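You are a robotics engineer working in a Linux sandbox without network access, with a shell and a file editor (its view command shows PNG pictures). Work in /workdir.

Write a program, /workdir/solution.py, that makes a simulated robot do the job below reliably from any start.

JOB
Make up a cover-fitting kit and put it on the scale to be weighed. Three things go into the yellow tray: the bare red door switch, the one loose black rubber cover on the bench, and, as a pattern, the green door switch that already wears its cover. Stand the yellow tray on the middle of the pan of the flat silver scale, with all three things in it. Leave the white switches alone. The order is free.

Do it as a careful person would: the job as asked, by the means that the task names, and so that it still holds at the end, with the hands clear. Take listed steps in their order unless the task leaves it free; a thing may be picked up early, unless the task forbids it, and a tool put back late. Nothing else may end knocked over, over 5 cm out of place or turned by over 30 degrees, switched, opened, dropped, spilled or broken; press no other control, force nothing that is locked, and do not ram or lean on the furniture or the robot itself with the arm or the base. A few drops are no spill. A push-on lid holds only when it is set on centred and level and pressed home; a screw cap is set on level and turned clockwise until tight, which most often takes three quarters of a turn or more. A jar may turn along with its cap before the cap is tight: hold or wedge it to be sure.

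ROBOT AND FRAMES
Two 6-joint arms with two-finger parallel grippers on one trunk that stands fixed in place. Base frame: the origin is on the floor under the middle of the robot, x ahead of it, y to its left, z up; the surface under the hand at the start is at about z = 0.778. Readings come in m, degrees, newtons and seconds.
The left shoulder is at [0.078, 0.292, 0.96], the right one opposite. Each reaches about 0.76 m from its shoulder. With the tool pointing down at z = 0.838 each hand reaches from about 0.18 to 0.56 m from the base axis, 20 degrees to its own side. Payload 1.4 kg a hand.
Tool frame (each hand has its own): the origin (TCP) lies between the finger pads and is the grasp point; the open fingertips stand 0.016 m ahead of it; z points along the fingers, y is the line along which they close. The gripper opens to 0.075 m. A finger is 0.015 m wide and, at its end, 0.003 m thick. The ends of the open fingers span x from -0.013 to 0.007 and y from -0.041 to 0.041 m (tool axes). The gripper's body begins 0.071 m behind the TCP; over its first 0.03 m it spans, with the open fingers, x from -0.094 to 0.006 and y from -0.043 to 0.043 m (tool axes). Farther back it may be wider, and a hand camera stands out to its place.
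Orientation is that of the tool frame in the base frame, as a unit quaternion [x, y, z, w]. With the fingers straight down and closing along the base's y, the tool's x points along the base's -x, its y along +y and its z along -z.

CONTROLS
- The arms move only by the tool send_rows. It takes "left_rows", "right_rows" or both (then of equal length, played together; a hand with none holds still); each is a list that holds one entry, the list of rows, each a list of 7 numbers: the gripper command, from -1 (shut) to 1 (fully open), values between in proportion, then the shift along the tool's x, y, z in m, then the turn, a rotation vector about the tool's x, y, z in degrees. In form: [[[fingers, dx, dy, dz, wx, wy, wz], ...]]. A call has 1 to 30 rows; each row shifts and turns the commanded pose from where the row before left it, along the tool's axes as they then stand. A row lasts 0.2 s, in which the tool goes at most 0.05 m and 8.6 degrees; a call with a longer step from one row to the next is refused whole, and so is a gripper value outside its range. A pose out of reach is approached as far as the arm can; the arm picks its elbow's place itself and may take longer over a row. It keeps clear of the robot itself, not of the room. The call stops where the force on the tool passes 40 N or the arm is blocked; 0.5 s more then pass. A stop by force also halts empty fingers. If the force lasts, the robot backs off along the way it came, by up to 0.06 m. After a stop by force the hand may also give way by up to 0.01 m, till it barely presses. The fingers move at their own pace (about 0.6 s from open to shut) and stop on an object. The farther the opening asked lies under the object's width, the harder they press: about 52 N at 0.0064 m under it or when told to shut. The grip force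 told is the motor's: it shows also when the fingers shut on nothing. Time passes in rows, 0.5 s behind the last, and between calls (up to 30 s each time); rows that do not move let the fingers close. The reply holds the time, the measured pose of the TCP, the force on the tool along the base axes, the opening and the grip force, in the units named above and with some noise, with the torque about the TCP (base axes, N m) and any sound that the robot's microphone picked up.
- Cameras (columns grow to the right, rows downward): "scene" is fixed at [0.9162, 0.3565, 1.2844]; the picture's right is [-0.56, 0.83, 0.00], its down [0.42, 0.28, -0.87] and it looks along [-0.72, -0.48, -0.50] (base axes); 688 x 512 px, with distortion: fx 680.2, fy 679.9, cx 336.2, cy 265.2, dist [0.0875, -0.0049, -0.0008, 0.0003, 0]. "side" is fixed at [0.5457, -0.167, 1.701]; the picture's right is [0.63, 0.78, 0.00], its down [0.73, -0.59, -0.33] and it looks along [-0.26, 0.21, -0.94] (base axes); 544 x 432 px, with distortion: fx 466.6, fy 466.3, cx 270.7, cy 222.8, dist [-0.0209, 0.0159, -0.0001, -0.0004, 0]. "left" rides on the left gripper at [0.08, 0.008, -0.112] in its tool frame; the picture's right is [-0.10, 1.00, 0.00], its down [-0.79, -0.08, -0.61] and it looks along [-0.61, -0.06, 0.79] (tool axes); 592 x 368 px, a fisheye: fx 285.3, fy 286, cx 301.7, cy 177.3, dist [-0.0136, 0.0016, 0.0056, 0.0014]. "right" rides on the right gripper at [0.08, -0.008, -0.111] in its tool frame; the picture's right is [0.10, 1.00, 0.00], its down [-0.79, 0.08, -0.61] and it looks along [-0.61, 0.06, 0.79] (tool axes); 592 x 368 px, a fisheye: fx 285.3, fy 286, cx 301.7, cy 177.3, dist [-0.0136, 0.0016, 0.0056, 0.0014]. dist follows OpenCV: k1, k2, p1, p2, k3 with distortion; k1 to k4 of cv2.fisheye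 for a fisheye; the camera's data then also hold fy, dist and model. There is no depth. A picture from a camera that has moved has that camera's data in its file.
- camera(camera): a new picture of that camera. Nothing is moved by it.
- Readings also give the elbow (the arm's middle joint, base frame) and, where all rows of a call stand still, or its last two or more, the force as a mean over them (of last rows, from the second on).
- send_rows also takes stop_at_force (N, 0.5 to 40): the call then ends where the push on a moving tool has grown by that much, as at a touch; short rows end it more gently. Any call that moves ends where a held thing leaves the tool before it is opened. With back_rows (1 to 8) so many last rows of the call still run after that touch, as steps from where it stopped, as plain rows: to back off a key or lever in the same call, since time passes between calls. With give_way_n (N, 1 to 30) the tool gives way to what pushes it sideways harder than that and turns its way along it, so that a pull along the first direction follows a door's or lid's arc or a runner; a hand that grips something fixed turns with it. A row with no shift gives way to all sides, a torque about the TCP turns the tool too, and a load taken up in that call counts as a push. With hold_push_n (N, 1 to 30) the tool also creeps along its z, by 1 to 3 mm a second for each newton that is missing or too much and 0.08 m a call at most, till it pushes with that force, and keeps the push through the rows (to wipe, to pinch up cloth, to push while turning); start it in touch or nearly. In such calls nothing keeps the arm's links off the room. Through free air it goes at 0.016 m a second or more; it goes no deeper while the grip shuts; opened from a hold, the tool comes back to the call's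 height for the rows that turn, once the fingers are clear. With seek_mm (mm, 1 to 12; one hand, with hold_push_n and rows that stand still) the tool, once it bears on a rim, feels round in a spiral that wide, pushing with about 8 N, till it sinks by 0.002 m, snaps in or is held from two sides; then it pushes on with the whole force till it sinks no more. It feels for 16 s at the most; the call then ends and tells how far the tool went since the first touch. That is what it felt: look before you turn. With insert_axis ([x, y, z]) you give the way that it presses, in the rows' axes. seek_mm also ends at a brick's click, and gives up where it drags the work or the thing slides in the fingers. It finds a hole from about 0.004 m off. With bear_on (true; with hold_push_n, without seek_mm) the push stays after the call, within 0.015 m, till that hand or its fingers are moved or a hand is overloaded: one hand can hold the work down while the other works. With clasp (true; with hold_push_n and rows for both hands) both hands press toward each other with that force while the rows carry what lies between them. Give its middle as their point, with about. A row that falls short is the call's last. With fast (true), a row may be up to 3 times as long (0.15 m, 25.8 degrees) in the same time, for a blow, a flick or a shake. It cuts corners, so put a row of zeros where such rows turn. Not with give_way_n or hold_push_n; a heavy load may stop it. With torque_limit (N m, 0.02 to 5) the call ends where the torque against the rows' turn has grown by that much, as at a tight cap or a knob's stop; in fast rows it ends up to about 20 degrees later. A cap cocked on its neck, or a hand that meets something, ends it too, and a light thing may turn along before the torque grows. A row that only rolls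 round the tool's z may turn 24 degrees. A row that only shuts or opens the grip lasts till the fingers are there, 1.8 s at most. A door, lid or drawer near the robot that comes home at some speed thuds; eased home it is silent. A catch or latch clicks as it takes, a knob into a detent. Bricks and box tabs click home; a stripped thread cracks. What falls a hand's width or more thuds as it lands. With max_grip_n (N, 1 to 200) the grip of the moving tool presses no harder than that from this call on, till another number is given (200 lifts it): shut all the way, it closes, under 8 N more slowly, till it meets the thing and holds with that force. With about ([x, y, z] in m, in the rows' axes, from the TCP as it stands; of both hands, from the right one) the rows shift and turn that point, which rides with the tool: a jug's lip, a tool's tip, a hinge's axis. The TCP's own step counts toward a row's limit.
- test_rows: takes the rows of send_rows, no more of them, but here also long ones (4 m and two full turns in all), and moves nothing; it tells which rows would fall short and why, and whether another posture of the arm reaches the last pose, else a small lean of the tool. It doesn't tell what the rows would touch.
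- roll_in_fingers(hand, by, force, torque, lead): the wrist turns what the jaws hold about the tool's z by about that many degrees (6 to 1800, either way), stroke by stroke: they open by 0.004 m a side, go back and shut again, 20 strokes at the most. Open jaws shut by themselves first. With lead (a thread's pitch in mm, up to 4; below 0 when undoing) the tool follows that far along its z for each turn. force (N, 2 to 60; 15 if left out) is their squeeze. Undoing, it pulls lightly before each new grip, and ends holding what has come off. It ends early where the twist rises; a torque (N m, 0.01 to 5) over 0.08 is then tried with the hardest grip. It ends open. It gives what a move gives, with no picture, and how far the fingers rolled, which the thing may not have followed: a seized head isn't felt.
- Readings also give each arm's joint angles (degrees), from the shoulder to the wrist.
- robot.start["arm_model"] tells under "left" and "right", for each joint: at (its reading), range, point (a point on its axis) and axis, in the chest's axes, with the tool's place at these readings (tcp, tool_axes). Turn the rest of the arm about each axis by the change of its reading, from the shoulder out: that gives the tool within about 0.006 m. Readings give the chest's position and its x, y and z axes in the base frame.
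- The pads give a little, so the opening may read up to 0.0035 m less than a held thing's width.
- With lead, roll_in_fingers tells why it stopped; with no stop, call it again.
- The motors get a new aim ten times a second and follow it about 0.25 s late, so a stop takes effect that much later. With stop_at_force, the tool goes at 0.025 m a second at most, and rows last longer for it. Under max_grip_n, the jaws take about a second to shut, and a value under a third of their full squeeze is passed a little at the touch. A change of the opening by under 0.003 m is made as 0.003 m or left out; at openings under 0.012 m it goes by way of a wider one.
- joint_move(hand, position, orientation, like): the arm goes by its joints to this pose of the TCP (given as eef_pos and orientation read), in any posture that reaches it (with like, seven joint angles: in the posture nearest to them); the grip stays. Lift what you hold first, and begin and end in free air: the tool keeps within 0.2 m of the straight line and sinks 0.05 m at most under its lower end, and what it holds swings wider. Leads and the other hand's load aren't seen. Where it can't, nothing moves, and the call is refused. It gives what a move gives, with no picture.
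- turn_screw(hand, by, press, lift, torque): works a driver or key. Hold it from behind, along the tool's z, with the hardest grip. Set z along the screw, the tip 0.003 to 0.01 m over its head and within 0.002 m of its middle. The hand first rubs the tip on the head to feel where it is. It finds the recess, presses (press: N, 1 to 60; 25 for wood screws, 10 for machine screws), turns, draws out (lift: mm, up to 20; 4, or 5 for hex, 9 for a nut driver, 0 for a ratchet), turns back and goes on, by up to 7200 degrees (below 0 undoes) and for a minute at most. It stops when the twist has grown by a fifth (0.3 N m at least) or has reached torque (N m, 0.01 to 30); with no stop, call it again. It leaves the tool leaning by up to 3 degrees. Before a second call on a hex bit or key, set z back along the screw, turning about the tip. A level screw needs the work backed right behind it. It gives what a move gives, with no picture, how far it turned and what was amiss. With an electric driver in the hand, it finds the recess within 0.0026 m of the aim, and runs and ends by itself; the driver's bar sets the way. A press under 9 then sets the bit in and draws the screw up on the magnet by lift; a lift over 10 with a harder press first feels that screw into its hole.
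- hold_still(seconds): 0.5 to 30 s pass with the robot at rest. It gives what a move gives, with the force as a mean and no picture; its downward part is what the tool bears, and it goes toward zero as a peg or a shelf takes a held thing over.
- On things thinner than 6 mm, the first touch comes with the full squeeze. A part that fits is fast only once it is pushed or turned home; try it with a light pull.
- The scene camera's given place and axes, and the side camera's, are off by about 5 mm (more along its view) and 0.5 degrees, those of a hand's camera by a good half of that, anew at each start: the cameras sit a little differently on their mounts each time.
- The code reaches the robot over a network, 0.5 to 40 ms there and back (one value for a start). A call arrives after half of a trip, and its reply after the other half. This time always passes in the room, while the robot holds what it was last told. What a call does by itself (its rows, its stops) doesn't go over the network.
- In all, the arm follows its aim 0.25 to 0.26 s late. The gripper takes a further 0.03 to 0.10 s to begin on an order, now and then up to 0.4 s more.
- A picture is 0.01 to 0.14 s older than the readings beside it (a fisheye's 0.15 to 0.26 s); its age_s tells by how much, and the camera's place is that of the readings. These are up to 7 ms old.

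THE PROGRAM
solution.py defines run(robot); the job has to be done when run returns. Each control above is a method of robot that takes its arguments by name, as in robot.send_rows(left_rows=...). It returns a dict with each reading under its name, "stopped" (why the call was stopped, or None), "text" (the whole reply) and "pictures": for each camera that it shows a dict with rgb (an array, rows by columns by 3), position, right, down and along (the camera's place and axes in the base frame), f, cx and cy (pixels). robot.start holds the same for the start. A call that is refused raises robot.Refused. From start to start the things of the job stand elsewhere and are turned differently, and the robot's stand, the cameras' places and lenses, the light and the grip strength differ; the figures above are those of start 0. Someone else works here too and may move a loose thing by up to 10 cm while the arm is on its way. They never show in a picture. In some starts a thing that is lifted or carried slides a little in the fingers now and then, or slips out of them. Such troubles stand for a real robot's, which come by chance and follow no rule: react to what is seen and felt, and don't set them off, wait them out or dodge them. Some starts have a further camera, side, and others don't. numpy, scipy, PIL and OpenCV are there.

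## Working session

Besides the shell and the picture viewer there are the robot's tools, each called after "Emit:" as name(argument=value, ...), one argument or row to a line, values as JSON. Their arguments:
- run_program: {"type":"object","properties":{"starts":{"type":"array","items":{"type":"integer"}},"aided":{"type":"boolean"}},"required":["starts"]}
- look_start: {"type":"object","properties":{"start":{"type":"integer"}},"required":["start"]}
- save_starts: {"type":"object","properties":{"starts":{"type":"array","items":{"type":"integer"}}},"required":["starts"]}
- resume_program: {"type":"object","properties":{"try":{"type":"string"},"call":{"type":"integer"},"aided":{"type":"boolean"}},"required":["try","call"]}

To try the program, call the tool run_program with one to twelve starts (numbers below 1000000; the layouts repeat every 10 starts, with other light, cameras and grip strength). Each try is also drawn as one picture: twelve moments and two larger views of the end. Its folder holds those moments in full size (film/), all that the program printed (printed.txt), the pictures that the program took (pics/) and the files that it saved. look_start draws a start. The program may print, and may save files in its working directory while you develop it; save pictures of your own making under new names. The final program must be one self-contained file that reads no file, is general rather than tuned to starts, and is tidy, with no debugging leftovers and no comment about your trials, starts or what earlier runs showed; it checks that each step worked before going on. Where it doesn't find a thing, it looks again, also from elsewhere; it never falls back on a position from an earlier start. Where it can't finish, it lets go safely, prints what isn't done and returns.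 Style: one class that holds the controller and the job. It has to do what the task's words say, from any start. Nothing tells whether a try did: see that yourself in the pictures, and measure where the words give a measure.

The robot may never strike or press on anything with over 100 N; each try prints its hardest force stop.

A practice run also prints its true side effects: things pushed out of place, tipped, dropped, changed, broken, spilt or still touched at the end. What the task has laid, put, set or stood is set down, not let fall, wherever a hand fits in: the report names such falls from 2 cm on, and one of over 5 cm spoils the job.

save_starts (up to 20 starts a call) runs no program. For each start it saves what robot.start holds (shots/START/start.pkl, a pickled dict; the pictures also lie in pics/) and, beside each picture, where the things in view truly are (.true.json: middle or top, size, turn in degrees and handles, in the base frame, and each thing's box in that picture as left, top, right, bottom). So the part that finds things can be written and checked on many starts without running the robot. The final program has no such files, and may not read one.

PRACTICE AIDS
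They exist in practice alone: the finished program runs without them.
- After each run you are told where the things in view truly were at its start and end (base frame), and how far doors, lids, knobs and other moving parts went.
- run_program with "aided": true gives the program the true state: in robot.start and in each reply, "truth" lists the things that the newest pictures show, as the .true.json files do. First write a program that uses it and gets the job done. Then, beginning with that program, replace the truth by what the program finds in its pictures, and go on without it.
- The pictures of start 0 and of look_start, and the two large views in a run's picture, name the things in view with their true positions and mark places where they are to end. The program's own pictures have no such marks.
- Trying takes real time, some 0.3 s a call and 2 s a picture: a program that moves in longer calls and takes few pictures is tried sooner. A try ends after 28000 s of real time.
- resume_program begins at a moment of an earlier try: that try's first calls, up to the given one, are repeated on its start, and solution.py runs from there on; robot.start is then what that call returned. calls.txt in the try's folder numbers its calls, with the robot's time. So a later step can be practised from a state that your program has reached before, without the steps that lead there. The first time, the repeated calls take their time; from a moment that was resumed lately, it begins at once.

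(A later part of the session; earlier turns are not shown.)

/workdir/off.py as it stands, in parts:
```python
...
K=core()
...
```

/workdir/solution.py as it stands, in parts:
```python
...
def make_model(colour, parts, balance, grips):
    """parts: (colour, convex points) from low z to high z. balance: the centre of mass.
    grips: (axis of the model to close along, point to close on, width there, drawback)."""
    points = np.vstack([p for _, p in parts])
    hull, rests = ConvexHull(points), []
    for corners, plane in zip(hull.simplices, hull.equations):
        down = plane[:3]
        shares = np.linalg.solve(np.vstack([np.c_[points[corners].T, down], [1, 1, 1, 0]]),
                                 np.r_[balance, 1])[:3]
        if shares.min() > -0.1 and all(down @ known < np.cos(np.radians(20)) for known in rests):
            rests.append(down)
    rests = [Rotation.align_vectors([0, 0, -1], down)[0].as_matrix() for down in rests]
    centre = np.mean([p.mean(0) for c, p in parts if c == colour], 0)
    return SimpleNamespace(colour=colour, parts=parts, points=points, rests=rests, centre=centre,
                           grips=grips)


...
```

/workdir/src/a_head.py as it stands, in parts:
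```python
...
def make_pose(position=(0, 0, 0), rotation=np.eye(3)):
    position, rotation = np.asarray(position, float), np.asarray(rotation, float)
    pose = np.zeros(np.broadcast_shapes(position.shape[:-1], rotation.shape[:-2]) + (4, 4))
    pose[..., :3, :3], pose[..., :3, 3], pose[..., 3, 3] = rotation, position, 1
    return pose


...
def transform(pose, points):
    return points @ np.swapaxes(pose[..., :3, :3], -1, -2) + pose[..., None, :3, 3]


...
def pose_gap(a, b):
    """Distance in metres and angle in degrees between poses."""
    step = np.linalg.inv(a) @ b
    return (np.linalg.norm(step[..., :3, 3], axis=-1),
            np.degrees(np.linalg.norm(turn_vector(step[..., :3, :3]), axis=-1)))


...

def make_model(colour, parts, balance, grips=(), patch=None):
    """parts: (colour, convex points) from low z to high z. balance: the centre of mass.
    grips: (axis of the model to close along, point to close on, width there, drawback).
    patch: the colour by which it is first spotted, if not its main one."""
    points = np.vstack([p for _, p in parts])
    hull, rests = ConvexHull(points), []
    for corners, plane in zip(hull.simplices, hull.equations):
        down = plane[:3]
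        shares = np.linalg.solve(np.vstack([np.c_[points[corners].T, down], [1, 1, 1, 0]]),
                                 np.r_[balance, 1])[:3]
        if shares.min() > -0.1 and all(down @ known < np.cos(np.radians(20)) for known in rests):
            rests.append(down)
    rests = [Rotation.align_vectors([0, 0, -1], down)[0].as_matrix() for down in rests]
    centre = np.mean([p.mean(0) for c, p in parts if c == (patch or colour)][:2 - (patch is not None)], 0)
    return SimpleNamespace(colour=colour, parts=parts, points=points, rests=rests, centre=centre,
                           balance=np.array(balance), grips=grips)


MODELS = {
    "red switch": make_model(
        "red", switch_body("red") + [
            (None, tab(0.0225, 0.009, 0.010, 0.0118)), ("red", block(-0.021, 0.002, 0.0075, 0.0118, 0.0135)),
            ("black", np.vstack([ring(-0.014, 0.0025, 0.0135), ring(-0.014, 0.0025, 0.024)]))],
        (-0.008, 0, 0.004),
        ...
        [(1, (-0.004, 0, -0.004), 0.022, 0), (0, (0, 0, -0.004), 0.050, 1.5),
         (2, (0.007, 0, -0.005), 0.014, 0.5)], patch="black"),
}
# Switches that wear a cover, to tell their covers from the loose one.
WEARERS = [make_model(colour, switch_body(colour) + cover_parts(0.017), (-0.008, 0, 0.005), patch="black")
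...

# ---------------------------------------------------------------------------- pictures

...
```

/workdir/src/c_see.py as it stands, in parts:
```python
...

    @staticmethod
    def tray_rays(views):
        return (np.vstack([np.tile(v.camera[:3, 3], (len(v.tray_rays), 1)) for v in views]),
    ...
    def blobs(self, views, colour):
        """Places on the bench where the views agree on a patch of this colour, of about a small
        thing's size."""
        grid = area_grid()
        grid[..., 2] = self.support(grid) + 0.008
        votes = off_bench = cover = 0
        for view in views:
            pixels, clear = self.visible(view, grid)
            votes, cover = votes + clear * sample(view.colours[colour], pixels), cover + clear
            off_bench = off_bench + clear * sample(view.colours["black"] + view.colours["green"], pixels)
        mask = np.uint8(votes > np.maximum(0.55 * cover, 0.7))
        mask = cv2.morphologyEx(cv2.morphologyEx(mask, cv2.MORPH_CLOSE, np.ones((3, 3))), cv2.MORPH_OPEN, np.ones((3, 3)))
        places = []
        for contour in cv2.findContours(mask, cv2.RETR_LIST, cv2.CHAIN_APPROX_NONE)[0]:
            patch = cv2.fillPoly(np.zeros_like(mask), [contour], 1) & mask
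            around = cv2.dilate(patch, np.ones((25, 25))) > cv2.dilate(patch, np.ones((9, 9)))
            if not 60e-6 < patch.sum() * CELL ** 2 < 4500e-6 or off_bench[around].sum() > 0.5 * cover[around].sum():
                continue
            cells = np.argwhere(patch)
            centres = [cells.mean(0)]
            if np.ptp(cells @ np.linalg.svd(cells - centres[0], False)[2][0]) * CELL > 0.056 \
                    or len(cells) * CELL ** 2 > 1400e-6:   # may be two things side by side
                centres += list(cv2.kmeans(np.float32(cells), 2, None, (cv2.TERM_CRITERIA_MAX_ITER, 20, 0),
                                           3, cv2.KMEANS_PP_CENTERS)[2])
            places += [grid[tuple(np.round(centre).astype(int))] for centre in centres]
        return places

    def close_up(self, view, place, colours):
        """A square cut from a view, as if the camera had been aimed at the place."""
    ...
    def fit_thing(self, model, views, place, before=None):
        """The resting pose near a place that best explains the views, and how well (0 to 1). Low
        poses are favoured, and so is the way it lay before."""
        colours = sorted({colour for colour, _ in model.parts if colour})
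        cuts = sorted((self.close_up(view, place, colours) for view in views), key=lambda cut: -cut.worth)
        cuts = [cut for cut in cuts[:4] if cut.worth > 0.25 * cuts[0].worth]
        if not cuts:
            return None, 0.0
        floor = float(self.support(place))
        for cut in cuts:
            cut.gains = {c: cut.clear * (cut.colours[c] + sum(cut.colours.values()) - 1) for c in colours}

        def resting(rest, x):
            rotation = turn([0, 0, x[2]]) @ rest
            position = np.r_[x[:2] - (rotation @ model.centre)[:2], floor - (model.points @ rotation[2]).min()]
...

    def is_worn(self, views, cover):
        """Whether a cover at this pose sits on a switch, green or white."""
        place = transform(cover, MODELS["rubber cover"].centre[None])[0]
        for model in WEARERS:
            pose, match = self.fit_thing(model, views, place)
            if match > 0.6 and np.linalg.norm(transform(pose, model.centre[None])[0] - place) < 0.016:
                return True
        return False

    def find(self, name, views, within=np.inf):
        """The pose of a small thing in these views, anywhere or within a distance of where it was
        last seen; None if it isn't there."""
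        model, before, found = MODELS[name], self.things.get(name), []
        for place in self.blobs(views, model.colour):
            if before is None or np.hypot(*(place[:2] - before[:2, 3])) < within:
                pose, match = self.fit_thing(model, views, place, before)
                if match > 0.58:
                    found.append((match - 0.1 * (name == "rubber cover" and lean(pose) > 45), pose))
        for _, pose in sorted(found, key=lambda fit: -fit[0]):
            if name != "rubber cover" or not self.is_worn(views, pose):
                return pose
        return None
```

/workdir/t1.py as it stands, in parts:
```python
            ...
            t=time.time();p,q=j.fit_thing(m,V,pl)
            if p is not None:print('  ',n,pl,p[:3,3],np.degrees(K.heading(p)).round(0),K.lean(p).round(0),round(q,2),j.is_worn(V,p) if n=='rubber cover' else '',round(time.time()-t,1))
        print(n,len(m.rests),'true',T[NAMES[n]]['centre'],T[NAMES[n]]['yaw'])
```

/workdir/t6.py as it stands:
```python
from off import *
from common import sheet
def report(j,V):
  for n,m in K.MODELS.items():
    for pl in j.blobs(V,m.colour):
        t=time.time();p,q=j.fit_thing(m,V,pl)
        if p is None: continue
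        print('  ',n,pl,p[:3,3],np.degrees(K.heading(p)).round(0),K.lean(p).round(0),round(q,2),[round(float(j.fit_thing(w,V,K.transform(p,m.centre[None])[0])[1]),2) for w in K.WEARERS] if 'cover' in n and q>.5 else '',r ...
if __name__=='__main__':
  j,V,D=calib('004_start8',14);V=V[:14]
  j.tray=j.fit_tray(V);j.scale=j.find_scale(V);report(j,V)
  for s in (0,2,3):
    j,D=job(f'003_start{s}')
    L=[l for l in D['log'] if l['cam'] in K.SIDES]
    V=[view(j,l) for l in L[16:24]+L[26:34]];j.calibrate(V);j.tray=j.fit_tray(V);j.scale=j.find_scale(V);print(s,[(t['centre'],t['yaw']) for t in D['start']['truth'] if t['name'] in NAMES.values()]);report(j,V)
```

```bash
cd /workdir; export OMP_NUM_THREADS=1; python - <<'E'
s=open('src/a_head.py').read()
a=s.index('# Switches that wear');b=s.index('# ---------------------------------------------------------------------------- pictures')
s=s[:a]+'\n\n'+s[b:]
s=s.replace(', patch="black"),','),').replace("grips=(), patch=None):","grips):").replace('''drawback).
    patch: the colour by which it is first spotted, if not its main one."""''','''drawback)."""''')
s=s.replace("if c == (patch or colour)][:2 - (patch is not None)], 0)","if c == colour][:2], 0)")
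open('src/a_head.py','w').write(s)
s=open('src/c_see.py').read()
s=s.replace('''        places = []
        for contour in cv2.findContours(mask, cv2.RETR_LIST, cv2.CHAIN_APPROX_NONE)[0]:
            patch = cv2.fillPoly(np.zeros_like(mask), [contour], 1) & mask
''','''        count, labels = cv2.connectedComponents(mask)
        places = []
        for patch in (np.uint8(labels == label) for label in range(1, count)):
''')
s=s.replace('''        mask = cv2.morphologyEx(cv2.morphologyEx(mask, cv2.MORPH_CLOSE, np.ones((3, 3))), cv2.MORPH_OPEN, np.ones((3, 3)))
''','''        for operation in (cv2.MORPH_CLOSE, cv2.MORPH_OPEN):
            mask = cv2.morphologyEx(mask, operation, np.ones((3, 3)))
''')
a=s.index('    def is_worn(');b=s.index('    def find(')
s=s[:a]+'''    def is_worn(self, views, cover):
        """Whether a cover at this pose sits on a switch, white or green."""
        def near(colour, distance):
            return [p for p in self.blobs(views, colour) if np.hypot(*(p[:2] - cover[:2, 3])) < distance]

        for place in near("green", 0.04):
            pose, match = self.fit_thing(MODELS["green switch"], views, place)
            if match > 0.5 and pose_gap(pose @ make_pose((0, 0, 0.017)), cover)[0] < 0.016:
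                return True
        return bool(near("pale", 0.032))

'''+s[b:]
open('src/c_see.py','w').write(s)
s=open('t6.py').read()
s=s.replace("[round(float(j.fit_thing(w,V,K.transform(p,m.centre[None])[0])[1]),2) for w in K.WEARERS]","j.is_worn(V,p)").replace("  for n,m in K.MODELS.items():","  print(np.array(j.blobs(V,'pale'))[:,:2].round(3).tolist())\n  for n,m in list(K.MODELS.items())[2:]:")
open('t6.py','w').write(s)
E
python t6.py
```

```text
[[0.542, -0.104], [0.544, -0.128], [0.542, -0.078], [0.592, 0.4], [0.654, 0.404], [0.644, 0.4], [0.664, 0.41], [0.698, 0.36], [0.668, 0.352], [0.724, 0.366], [0.64, 0.178], [0.708, 0.4], [0.726, 0.302], [0.738, 0.292], [0.714, 0.314]]
   rubber cover [0.274 0.108 0.786] [0.274 0.113 0.785] 64.0 0.0 0.89 False 1.1
   rubber cover [0.32  0.098 0.786] [0.318 0.094 0.788] -89.0 81.0 0.74 True 1.8
   rubber cover [0.564 0.172 0.786] [0.559 0.166 0.788] -90.0 81.0 0.84 False 1.3
   rubber cover [0.614 0.164 0.786] [0.604 0.16  0.788] -91.0 81.0 0.8 False 1.3
   rubber cover [0.61  0.152 0.786] [0.604 0.16  0.788] -92.0 81.0 0.8 False 1.3
   rubber cover [0.616 0.174 0.786] [0.604 0.159 0.788] -91.0 81.0 0.8 False 1.3
   rubber cover [0.628 0.414 0.786] [0.634 0.428 0.786] 66.0 45.0 0.61 True 1.3
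   rubber cover [0.678 0.396 0.786] [0.682 0.402 0.785] 49.0 22.0 0.4  0.6
   rubber cover [0.742 0.33  0.786] [0.75  0.334 0.785] 44.0 22.0 0.54 False 1.2
0 [([0.572, 0.046, 0.788], -90.0), ([0.268, 0.062, 0.786], 112.0), ([0.341, 0.086, 0.789], -90.0)]
[[0.544, -0.148], [0.544, -0.192], [0.546, -0.106], [0.61, 0.392], [0.618, 0.404], [0.6, 0.38], [0.646, 0.166], [0.696, 0.4], [0.722, 0.406], [0.67, 0.396], [0.702, 0.344], [0.728, 0.352], [0.676, 0.336], [0.73, 0.292], [0.742, 0.242]]
   rubber cover [0.27  0.06  0.786] [0.269 0.064 0.785] 112.0 0.0 0.9 False 1.3
   rubber cover [0.326 0.09  0.786] [0.324 0.088 0.788] -89.0 81.0 0.63 True 1.8
   rubber cover [ 0.35  -0.408  0.786] [ 0.35  -0.419  0.788] -3.0 81.0 0.59 False 0.8
   rubber cover [0.574 0.16  0.786] [0.568 0.155 0.788] -92.0 81.0 0.8 False 1.2
   rubber cover [0.62  0.152 0.786] [0.613 0.147 0.788] -92.0 81.0 0.82 False 1.2
   rubber cover [0.62  0.14  0.786] [0.613 0.147 0.788] -91.0 81.0 0.82 False 1.2
   rubber cover [0.622 0.162 0.786] [0.613 0.147 0.788] -92.0 81.0 0.82 False 1.2
   rubber cover [0.648 0.404 0.786] [0.656 0.415 0.785] 49.0 22.0 0.53 True 1.2
   rubber cover [0.698 0.306 0.786] [0.703 0.311 0.785] 40.0 22.0 0.25  0.5
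2 [([0.622, 0.046, 0.788], -90.0), ([0.336, 0.07, 0.786], -104.0), ([0.391, 0.086, 0.789], -90.0)]
[[0.684, -0.402], [0.638, -0.4], [0.72, -0.404], [0.616, 0.032], [0.656, 0.386], [0.648, 0.374], [0.668, 0.4], [0.642, 0.416], [0.694, 0.156], [0.72, 0.386], [0.71, 0.37], [0.728, 0.4], [0.72, 0.324], [0.732, 0.32], [0.706, 0.328]]
   rubber cover [0.328 0.068 0.786] [0.328 0.068 0.785] -105.0 0.0 0.83 False 1.2
   rubber cover [0.37  0.088 0.786] [0.366 0.084 0.788] -91.0 81.0 0.7 True 1.8
   rubber cover [0.62  0.152 0.786] [0.611 0.148 0.788] -91.0 81.0 0.8 False 1.3
   rubber cover [0.62  0.162 0.786] [0.611 0.148 0.788] -89.0 81.0 0.8 False 1.2
   rubber cover [0.62  0.14  0.786] [0.611 0.148 0.788] -92.0 81.0 0.81 False 1.3
   rubber cover [0.666 0.144 0.786] [0.661 0.141 0.785] -56.0 27.0 0.75 False 1.2
   rubber cover [0.662 0.132 0.786] [0.661 0.141 0.785] -54.0 27.0 0.76 False 1.2
   rubber cover [0.67  0.154 0.786] [0.662 0.14  0.785] -60.0 27.0 0.7 False 1.2
   rubber cover [0.692 0.398 0.786] [0.7   0.387 0.799] -64.0 61.0 0.52 True 1.2
3 [([0.572, 0.046, 0.788], -90.0), ([0.261, 0.019, 0.786], 100.0), ([0.341, 0.086, 0.789], -90.0)]
[[0.174, -0.33], [0.552, -0.13], [0.552, -0.098], [0.554, -0.16], [0.616, 0.392], [0.606, 0.38], [0.624, 0.404], [0.604, 0.172], [0.652, 0.166], [0.7, 0.398], [0.676, 0.394], [0.726, 0.404]]
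   rubber cover [0.272 0.016 0.786] [0.27  0.02  0.785] 102.0 0.0 0.86 False 1.1
   rubber cover [ 0.34  -0.396  0.786] [ 0.338 -0.414  0.802] -176.0 81.0 0.31  0.4
   rubber cover [0.334 0.09  0.786] [0.332 0.087 0.788] -89.0 81.0 0.65 True 1.7
   rubber cover [0.58  0.16  0.786] [0.574 0.155 0.788] -90.0 81.0 0.82 False 1.2
   rubber cover [0.628 0.152 0.786] [0.631 0.151 0.785] -83.0 0.0 0.81 True 1.2
   rubber cover [0.628 0.164 0.786] [0.631 0.152 0.785] -84.0 0.0 0.81 True 1.2
   rubber cover [0.626 0.14  0.786] [0.619 0.148 0.788] -92.0 81.0 0.83 True 1.2
   rubber cover [0.65  0.402 0.786] [0.657 0.406 0.786] 54.0 45.0 0.59 True 1.1
   rubber cover [0.648 0.354 0.786] [0.643 0.373 0.786] -89.0 45.0 0.41  0.5
   rubber cover [0.704 0.306 0.786] [0.723 0.307 0.786] 14.0 45.0 0.2  0.5
```

```bash
cd /workdir; export OMP_NUM_THREADS=1; python - <<'E'
s=open('src/c_see.py').read()
a=s.index('    def is_worn(');b=s.index('    def find(')
s=s[:a]+'''    def is_worn(self, views, cover):
        """Whether a cover at this pose sits on the green switch, or has a white one showing behind it."""
        for place in self.blobs(views, "green"):
            if np.hypot(*(place[:2] - cover[:2, 3])) < 0.04:
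                pose, match = self.fit_thing(MODELS["green switch"], views, place)
                if match > 0.5 and pose_gap(pose @ make_pose((0, 0, 0.017)), cover)[0] < 0.016:
                    return True
        votes = []
        for cut in self.close_ups(views, cover[:3, 3], ("black", "pale")):
            beside = cv2.dilate(self.draw(cut, MODELS["rubber cover"].parts, cover)["black"], np.ones((9, 9))) > 0
            rim = cv2.erode(cut.clear, np.ones((5, 5)), borderValue=0) < 0.5
            labels = cv2.connectedComponents(np.uint8(cut.colours["pale"] > 0.5))[1]
            patches = set(labels[beside]) - set(labels[rim]) - {0}
            votes.append(any((labels == patch).sum() > 60 for patch in patches))
        return np.mean(votes) >= 0.5

'''+s[b:]
s=s.replace('''        cuts = sorted((self.close_up(view, place, colours) for view in views), key=lambda cut: -cut.worth)
        cuts = [cut for cut in cuts[:4] if cut.worth > 0.25 * cuts[0].worth]
        if not cuts:''','''        cuts = self.close_ups(views, place, colours)
        if not cuts:''')
s=s.replace('''    @staticmethod
    def draw(''','''    def close_ups(self, views, place, colours):
        """The few that show a place best."""
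        cuts = sorted((self.close_up(view, place, colours) for view in views), key=lambda cut: -cut.worth)
        return [cut for cut in cuts[:4] if cut.worth > 0.25 * cuts[0].worth]

    @staticmethod
    def draw(''')
s=s.replace("return np.mean(votes) >= 0.5","return 2 * sum(votes) >= len(votes)")
open('src/c_see.py','w').write(s)
s=open('t6.py').read()
s=s.replace("  print(np.array(j.blobs(V,'pale'))[:,:2].round(3).tolist())\n","").replace("if p is None: continue","if q<.55: continue")
open('t6.py','w').write(s)
E
python t6.py | cut -c15-
```

```text
r [0.274 0.108 0.786] [0.274 0.113 0.785] 64.0 0.0 0.89 False 0.8
r [0.32  0.098 0.786] [0.318 0.094 0.788] -89.0 81.0 0.74 True 1.7
r [0.564 0.172 0.786] [0.559 0.166 0.788] -90.0 81.0 0.84 True 1.0
r [0.614 0.164 0.786] [0.604 0.16  0.788] -91.0 81.0 0.8 True 0.9
r [0.61  0.152 0.786] [0.604 0.16  0.788] -92.0 81.0 0.8 True 0.9
r [0.616 0.174 0.786] [0.604 0.159 0.788] -91.0 81.0 0.8 True 0.9
r [0.628 0.414 0.786] [0.634 0.428 0.786] 66.0 45.0 0.61 True 0.9
046, 0.788], -90.0), ([0.268, 0.062, 0.786], 112.0), ([0.341, 0.086, 0.789], -90.0)]
r [0.27  0.06  0.786] [0.269 0.064 0.785] 112.0 0.0 0.9 False 1.0
r [0.326 0.09  0.786] [0.324 0.088 0.788] -89.0 81.0 0.63 True 1.8
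r [ 0.35  -0.408  0.786] [ 0.35  -0.419  0.788] -3.0 81.0 0.59 False 0.5
r [0.574 0.16  0.786] [0.568 0.155 0.788] -92.0 81.0 0.8 True 1.0
r [0.62  0.152 0.786] [0.613 0.147 0.788] -92.0 81.0 0.82 True 1.0
r [0.62  0.14  0.786] [0.613 0.147 0.788] -91.0 81.0 0.82 True 1.0
r [0.622 0.162 0.786] [0.613 0.147 0.788] -92.0 81.0 0.82 True 1.0
046, 0.788], -90.0), ([0.336, 0.07, 0.786], -104.0), ([0.391, 0.086, 0.789], -90.0)]
r [0.328 0.068 0.786] [0.328 0.068 0.785] -105.0 0.0 0.83 False 1.0
r [0.37  0.088 0.786] [0.366 0.084 0.788] -91.0 81.0 0.7 True 1.8
r [0.62  0.152 0.786] [0.611 0.148 0.788] -91.0 81.0 0.8 True 1.0
r [0.62  0.162 0.786] [0.611 0.148 0.788] -89.0 81.0 0.8 True 1.0
r [0.62  0.14  0.786] [0.611 0.148 0.788] -92.0 81.0 0.81 True 1.0
r [0.666 0.144 0.786] [0.661 0.141 0.785] -56.0 27.0 0.75 True 0.9
r [0.67  0.154 0.786] [0.662 0.14  0.785] -60.0 27.0 0.7 True 0.9
r [0.662 0.132 0.786] [0.661 0.141 0.785] -54.0 27.0 0.76 True 0.9
046, 0.788], -90.0), ([0.261, 0.019, 0.786], 100.0), ([0.341, 0.086, 0.789], -90.0)]
r [0.272 0.016 0.786] [0.27  0.02  0.785] 102.0 0.0 0.86 False 0.8
r [0.334 0.09  0.786] [0.332 0.087 0.788] -89.0 81.0 0.65 True 1.9
r [0.58  0.16  0.786] [0.574 0.155 0.788] -90.0 81.0 0.82 True 1.0
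r [0.628 0.152 0.786] [0.631 0.151 0.785] -83.0 0.0 0.81 True 1.0
r [0.628 0.164 0.786] [0.631 0.152 0.785] -84.0 0.0 0.81 True 1.0
r [0.626 0.14  0.786] [0.619 0.148 0.788] -92.0 81.0 0.83 True 1.0
r [0.65  0.402 0.786] [0.657 0.406 0.786] 54.0 45.0 0.59 True 0.9
```

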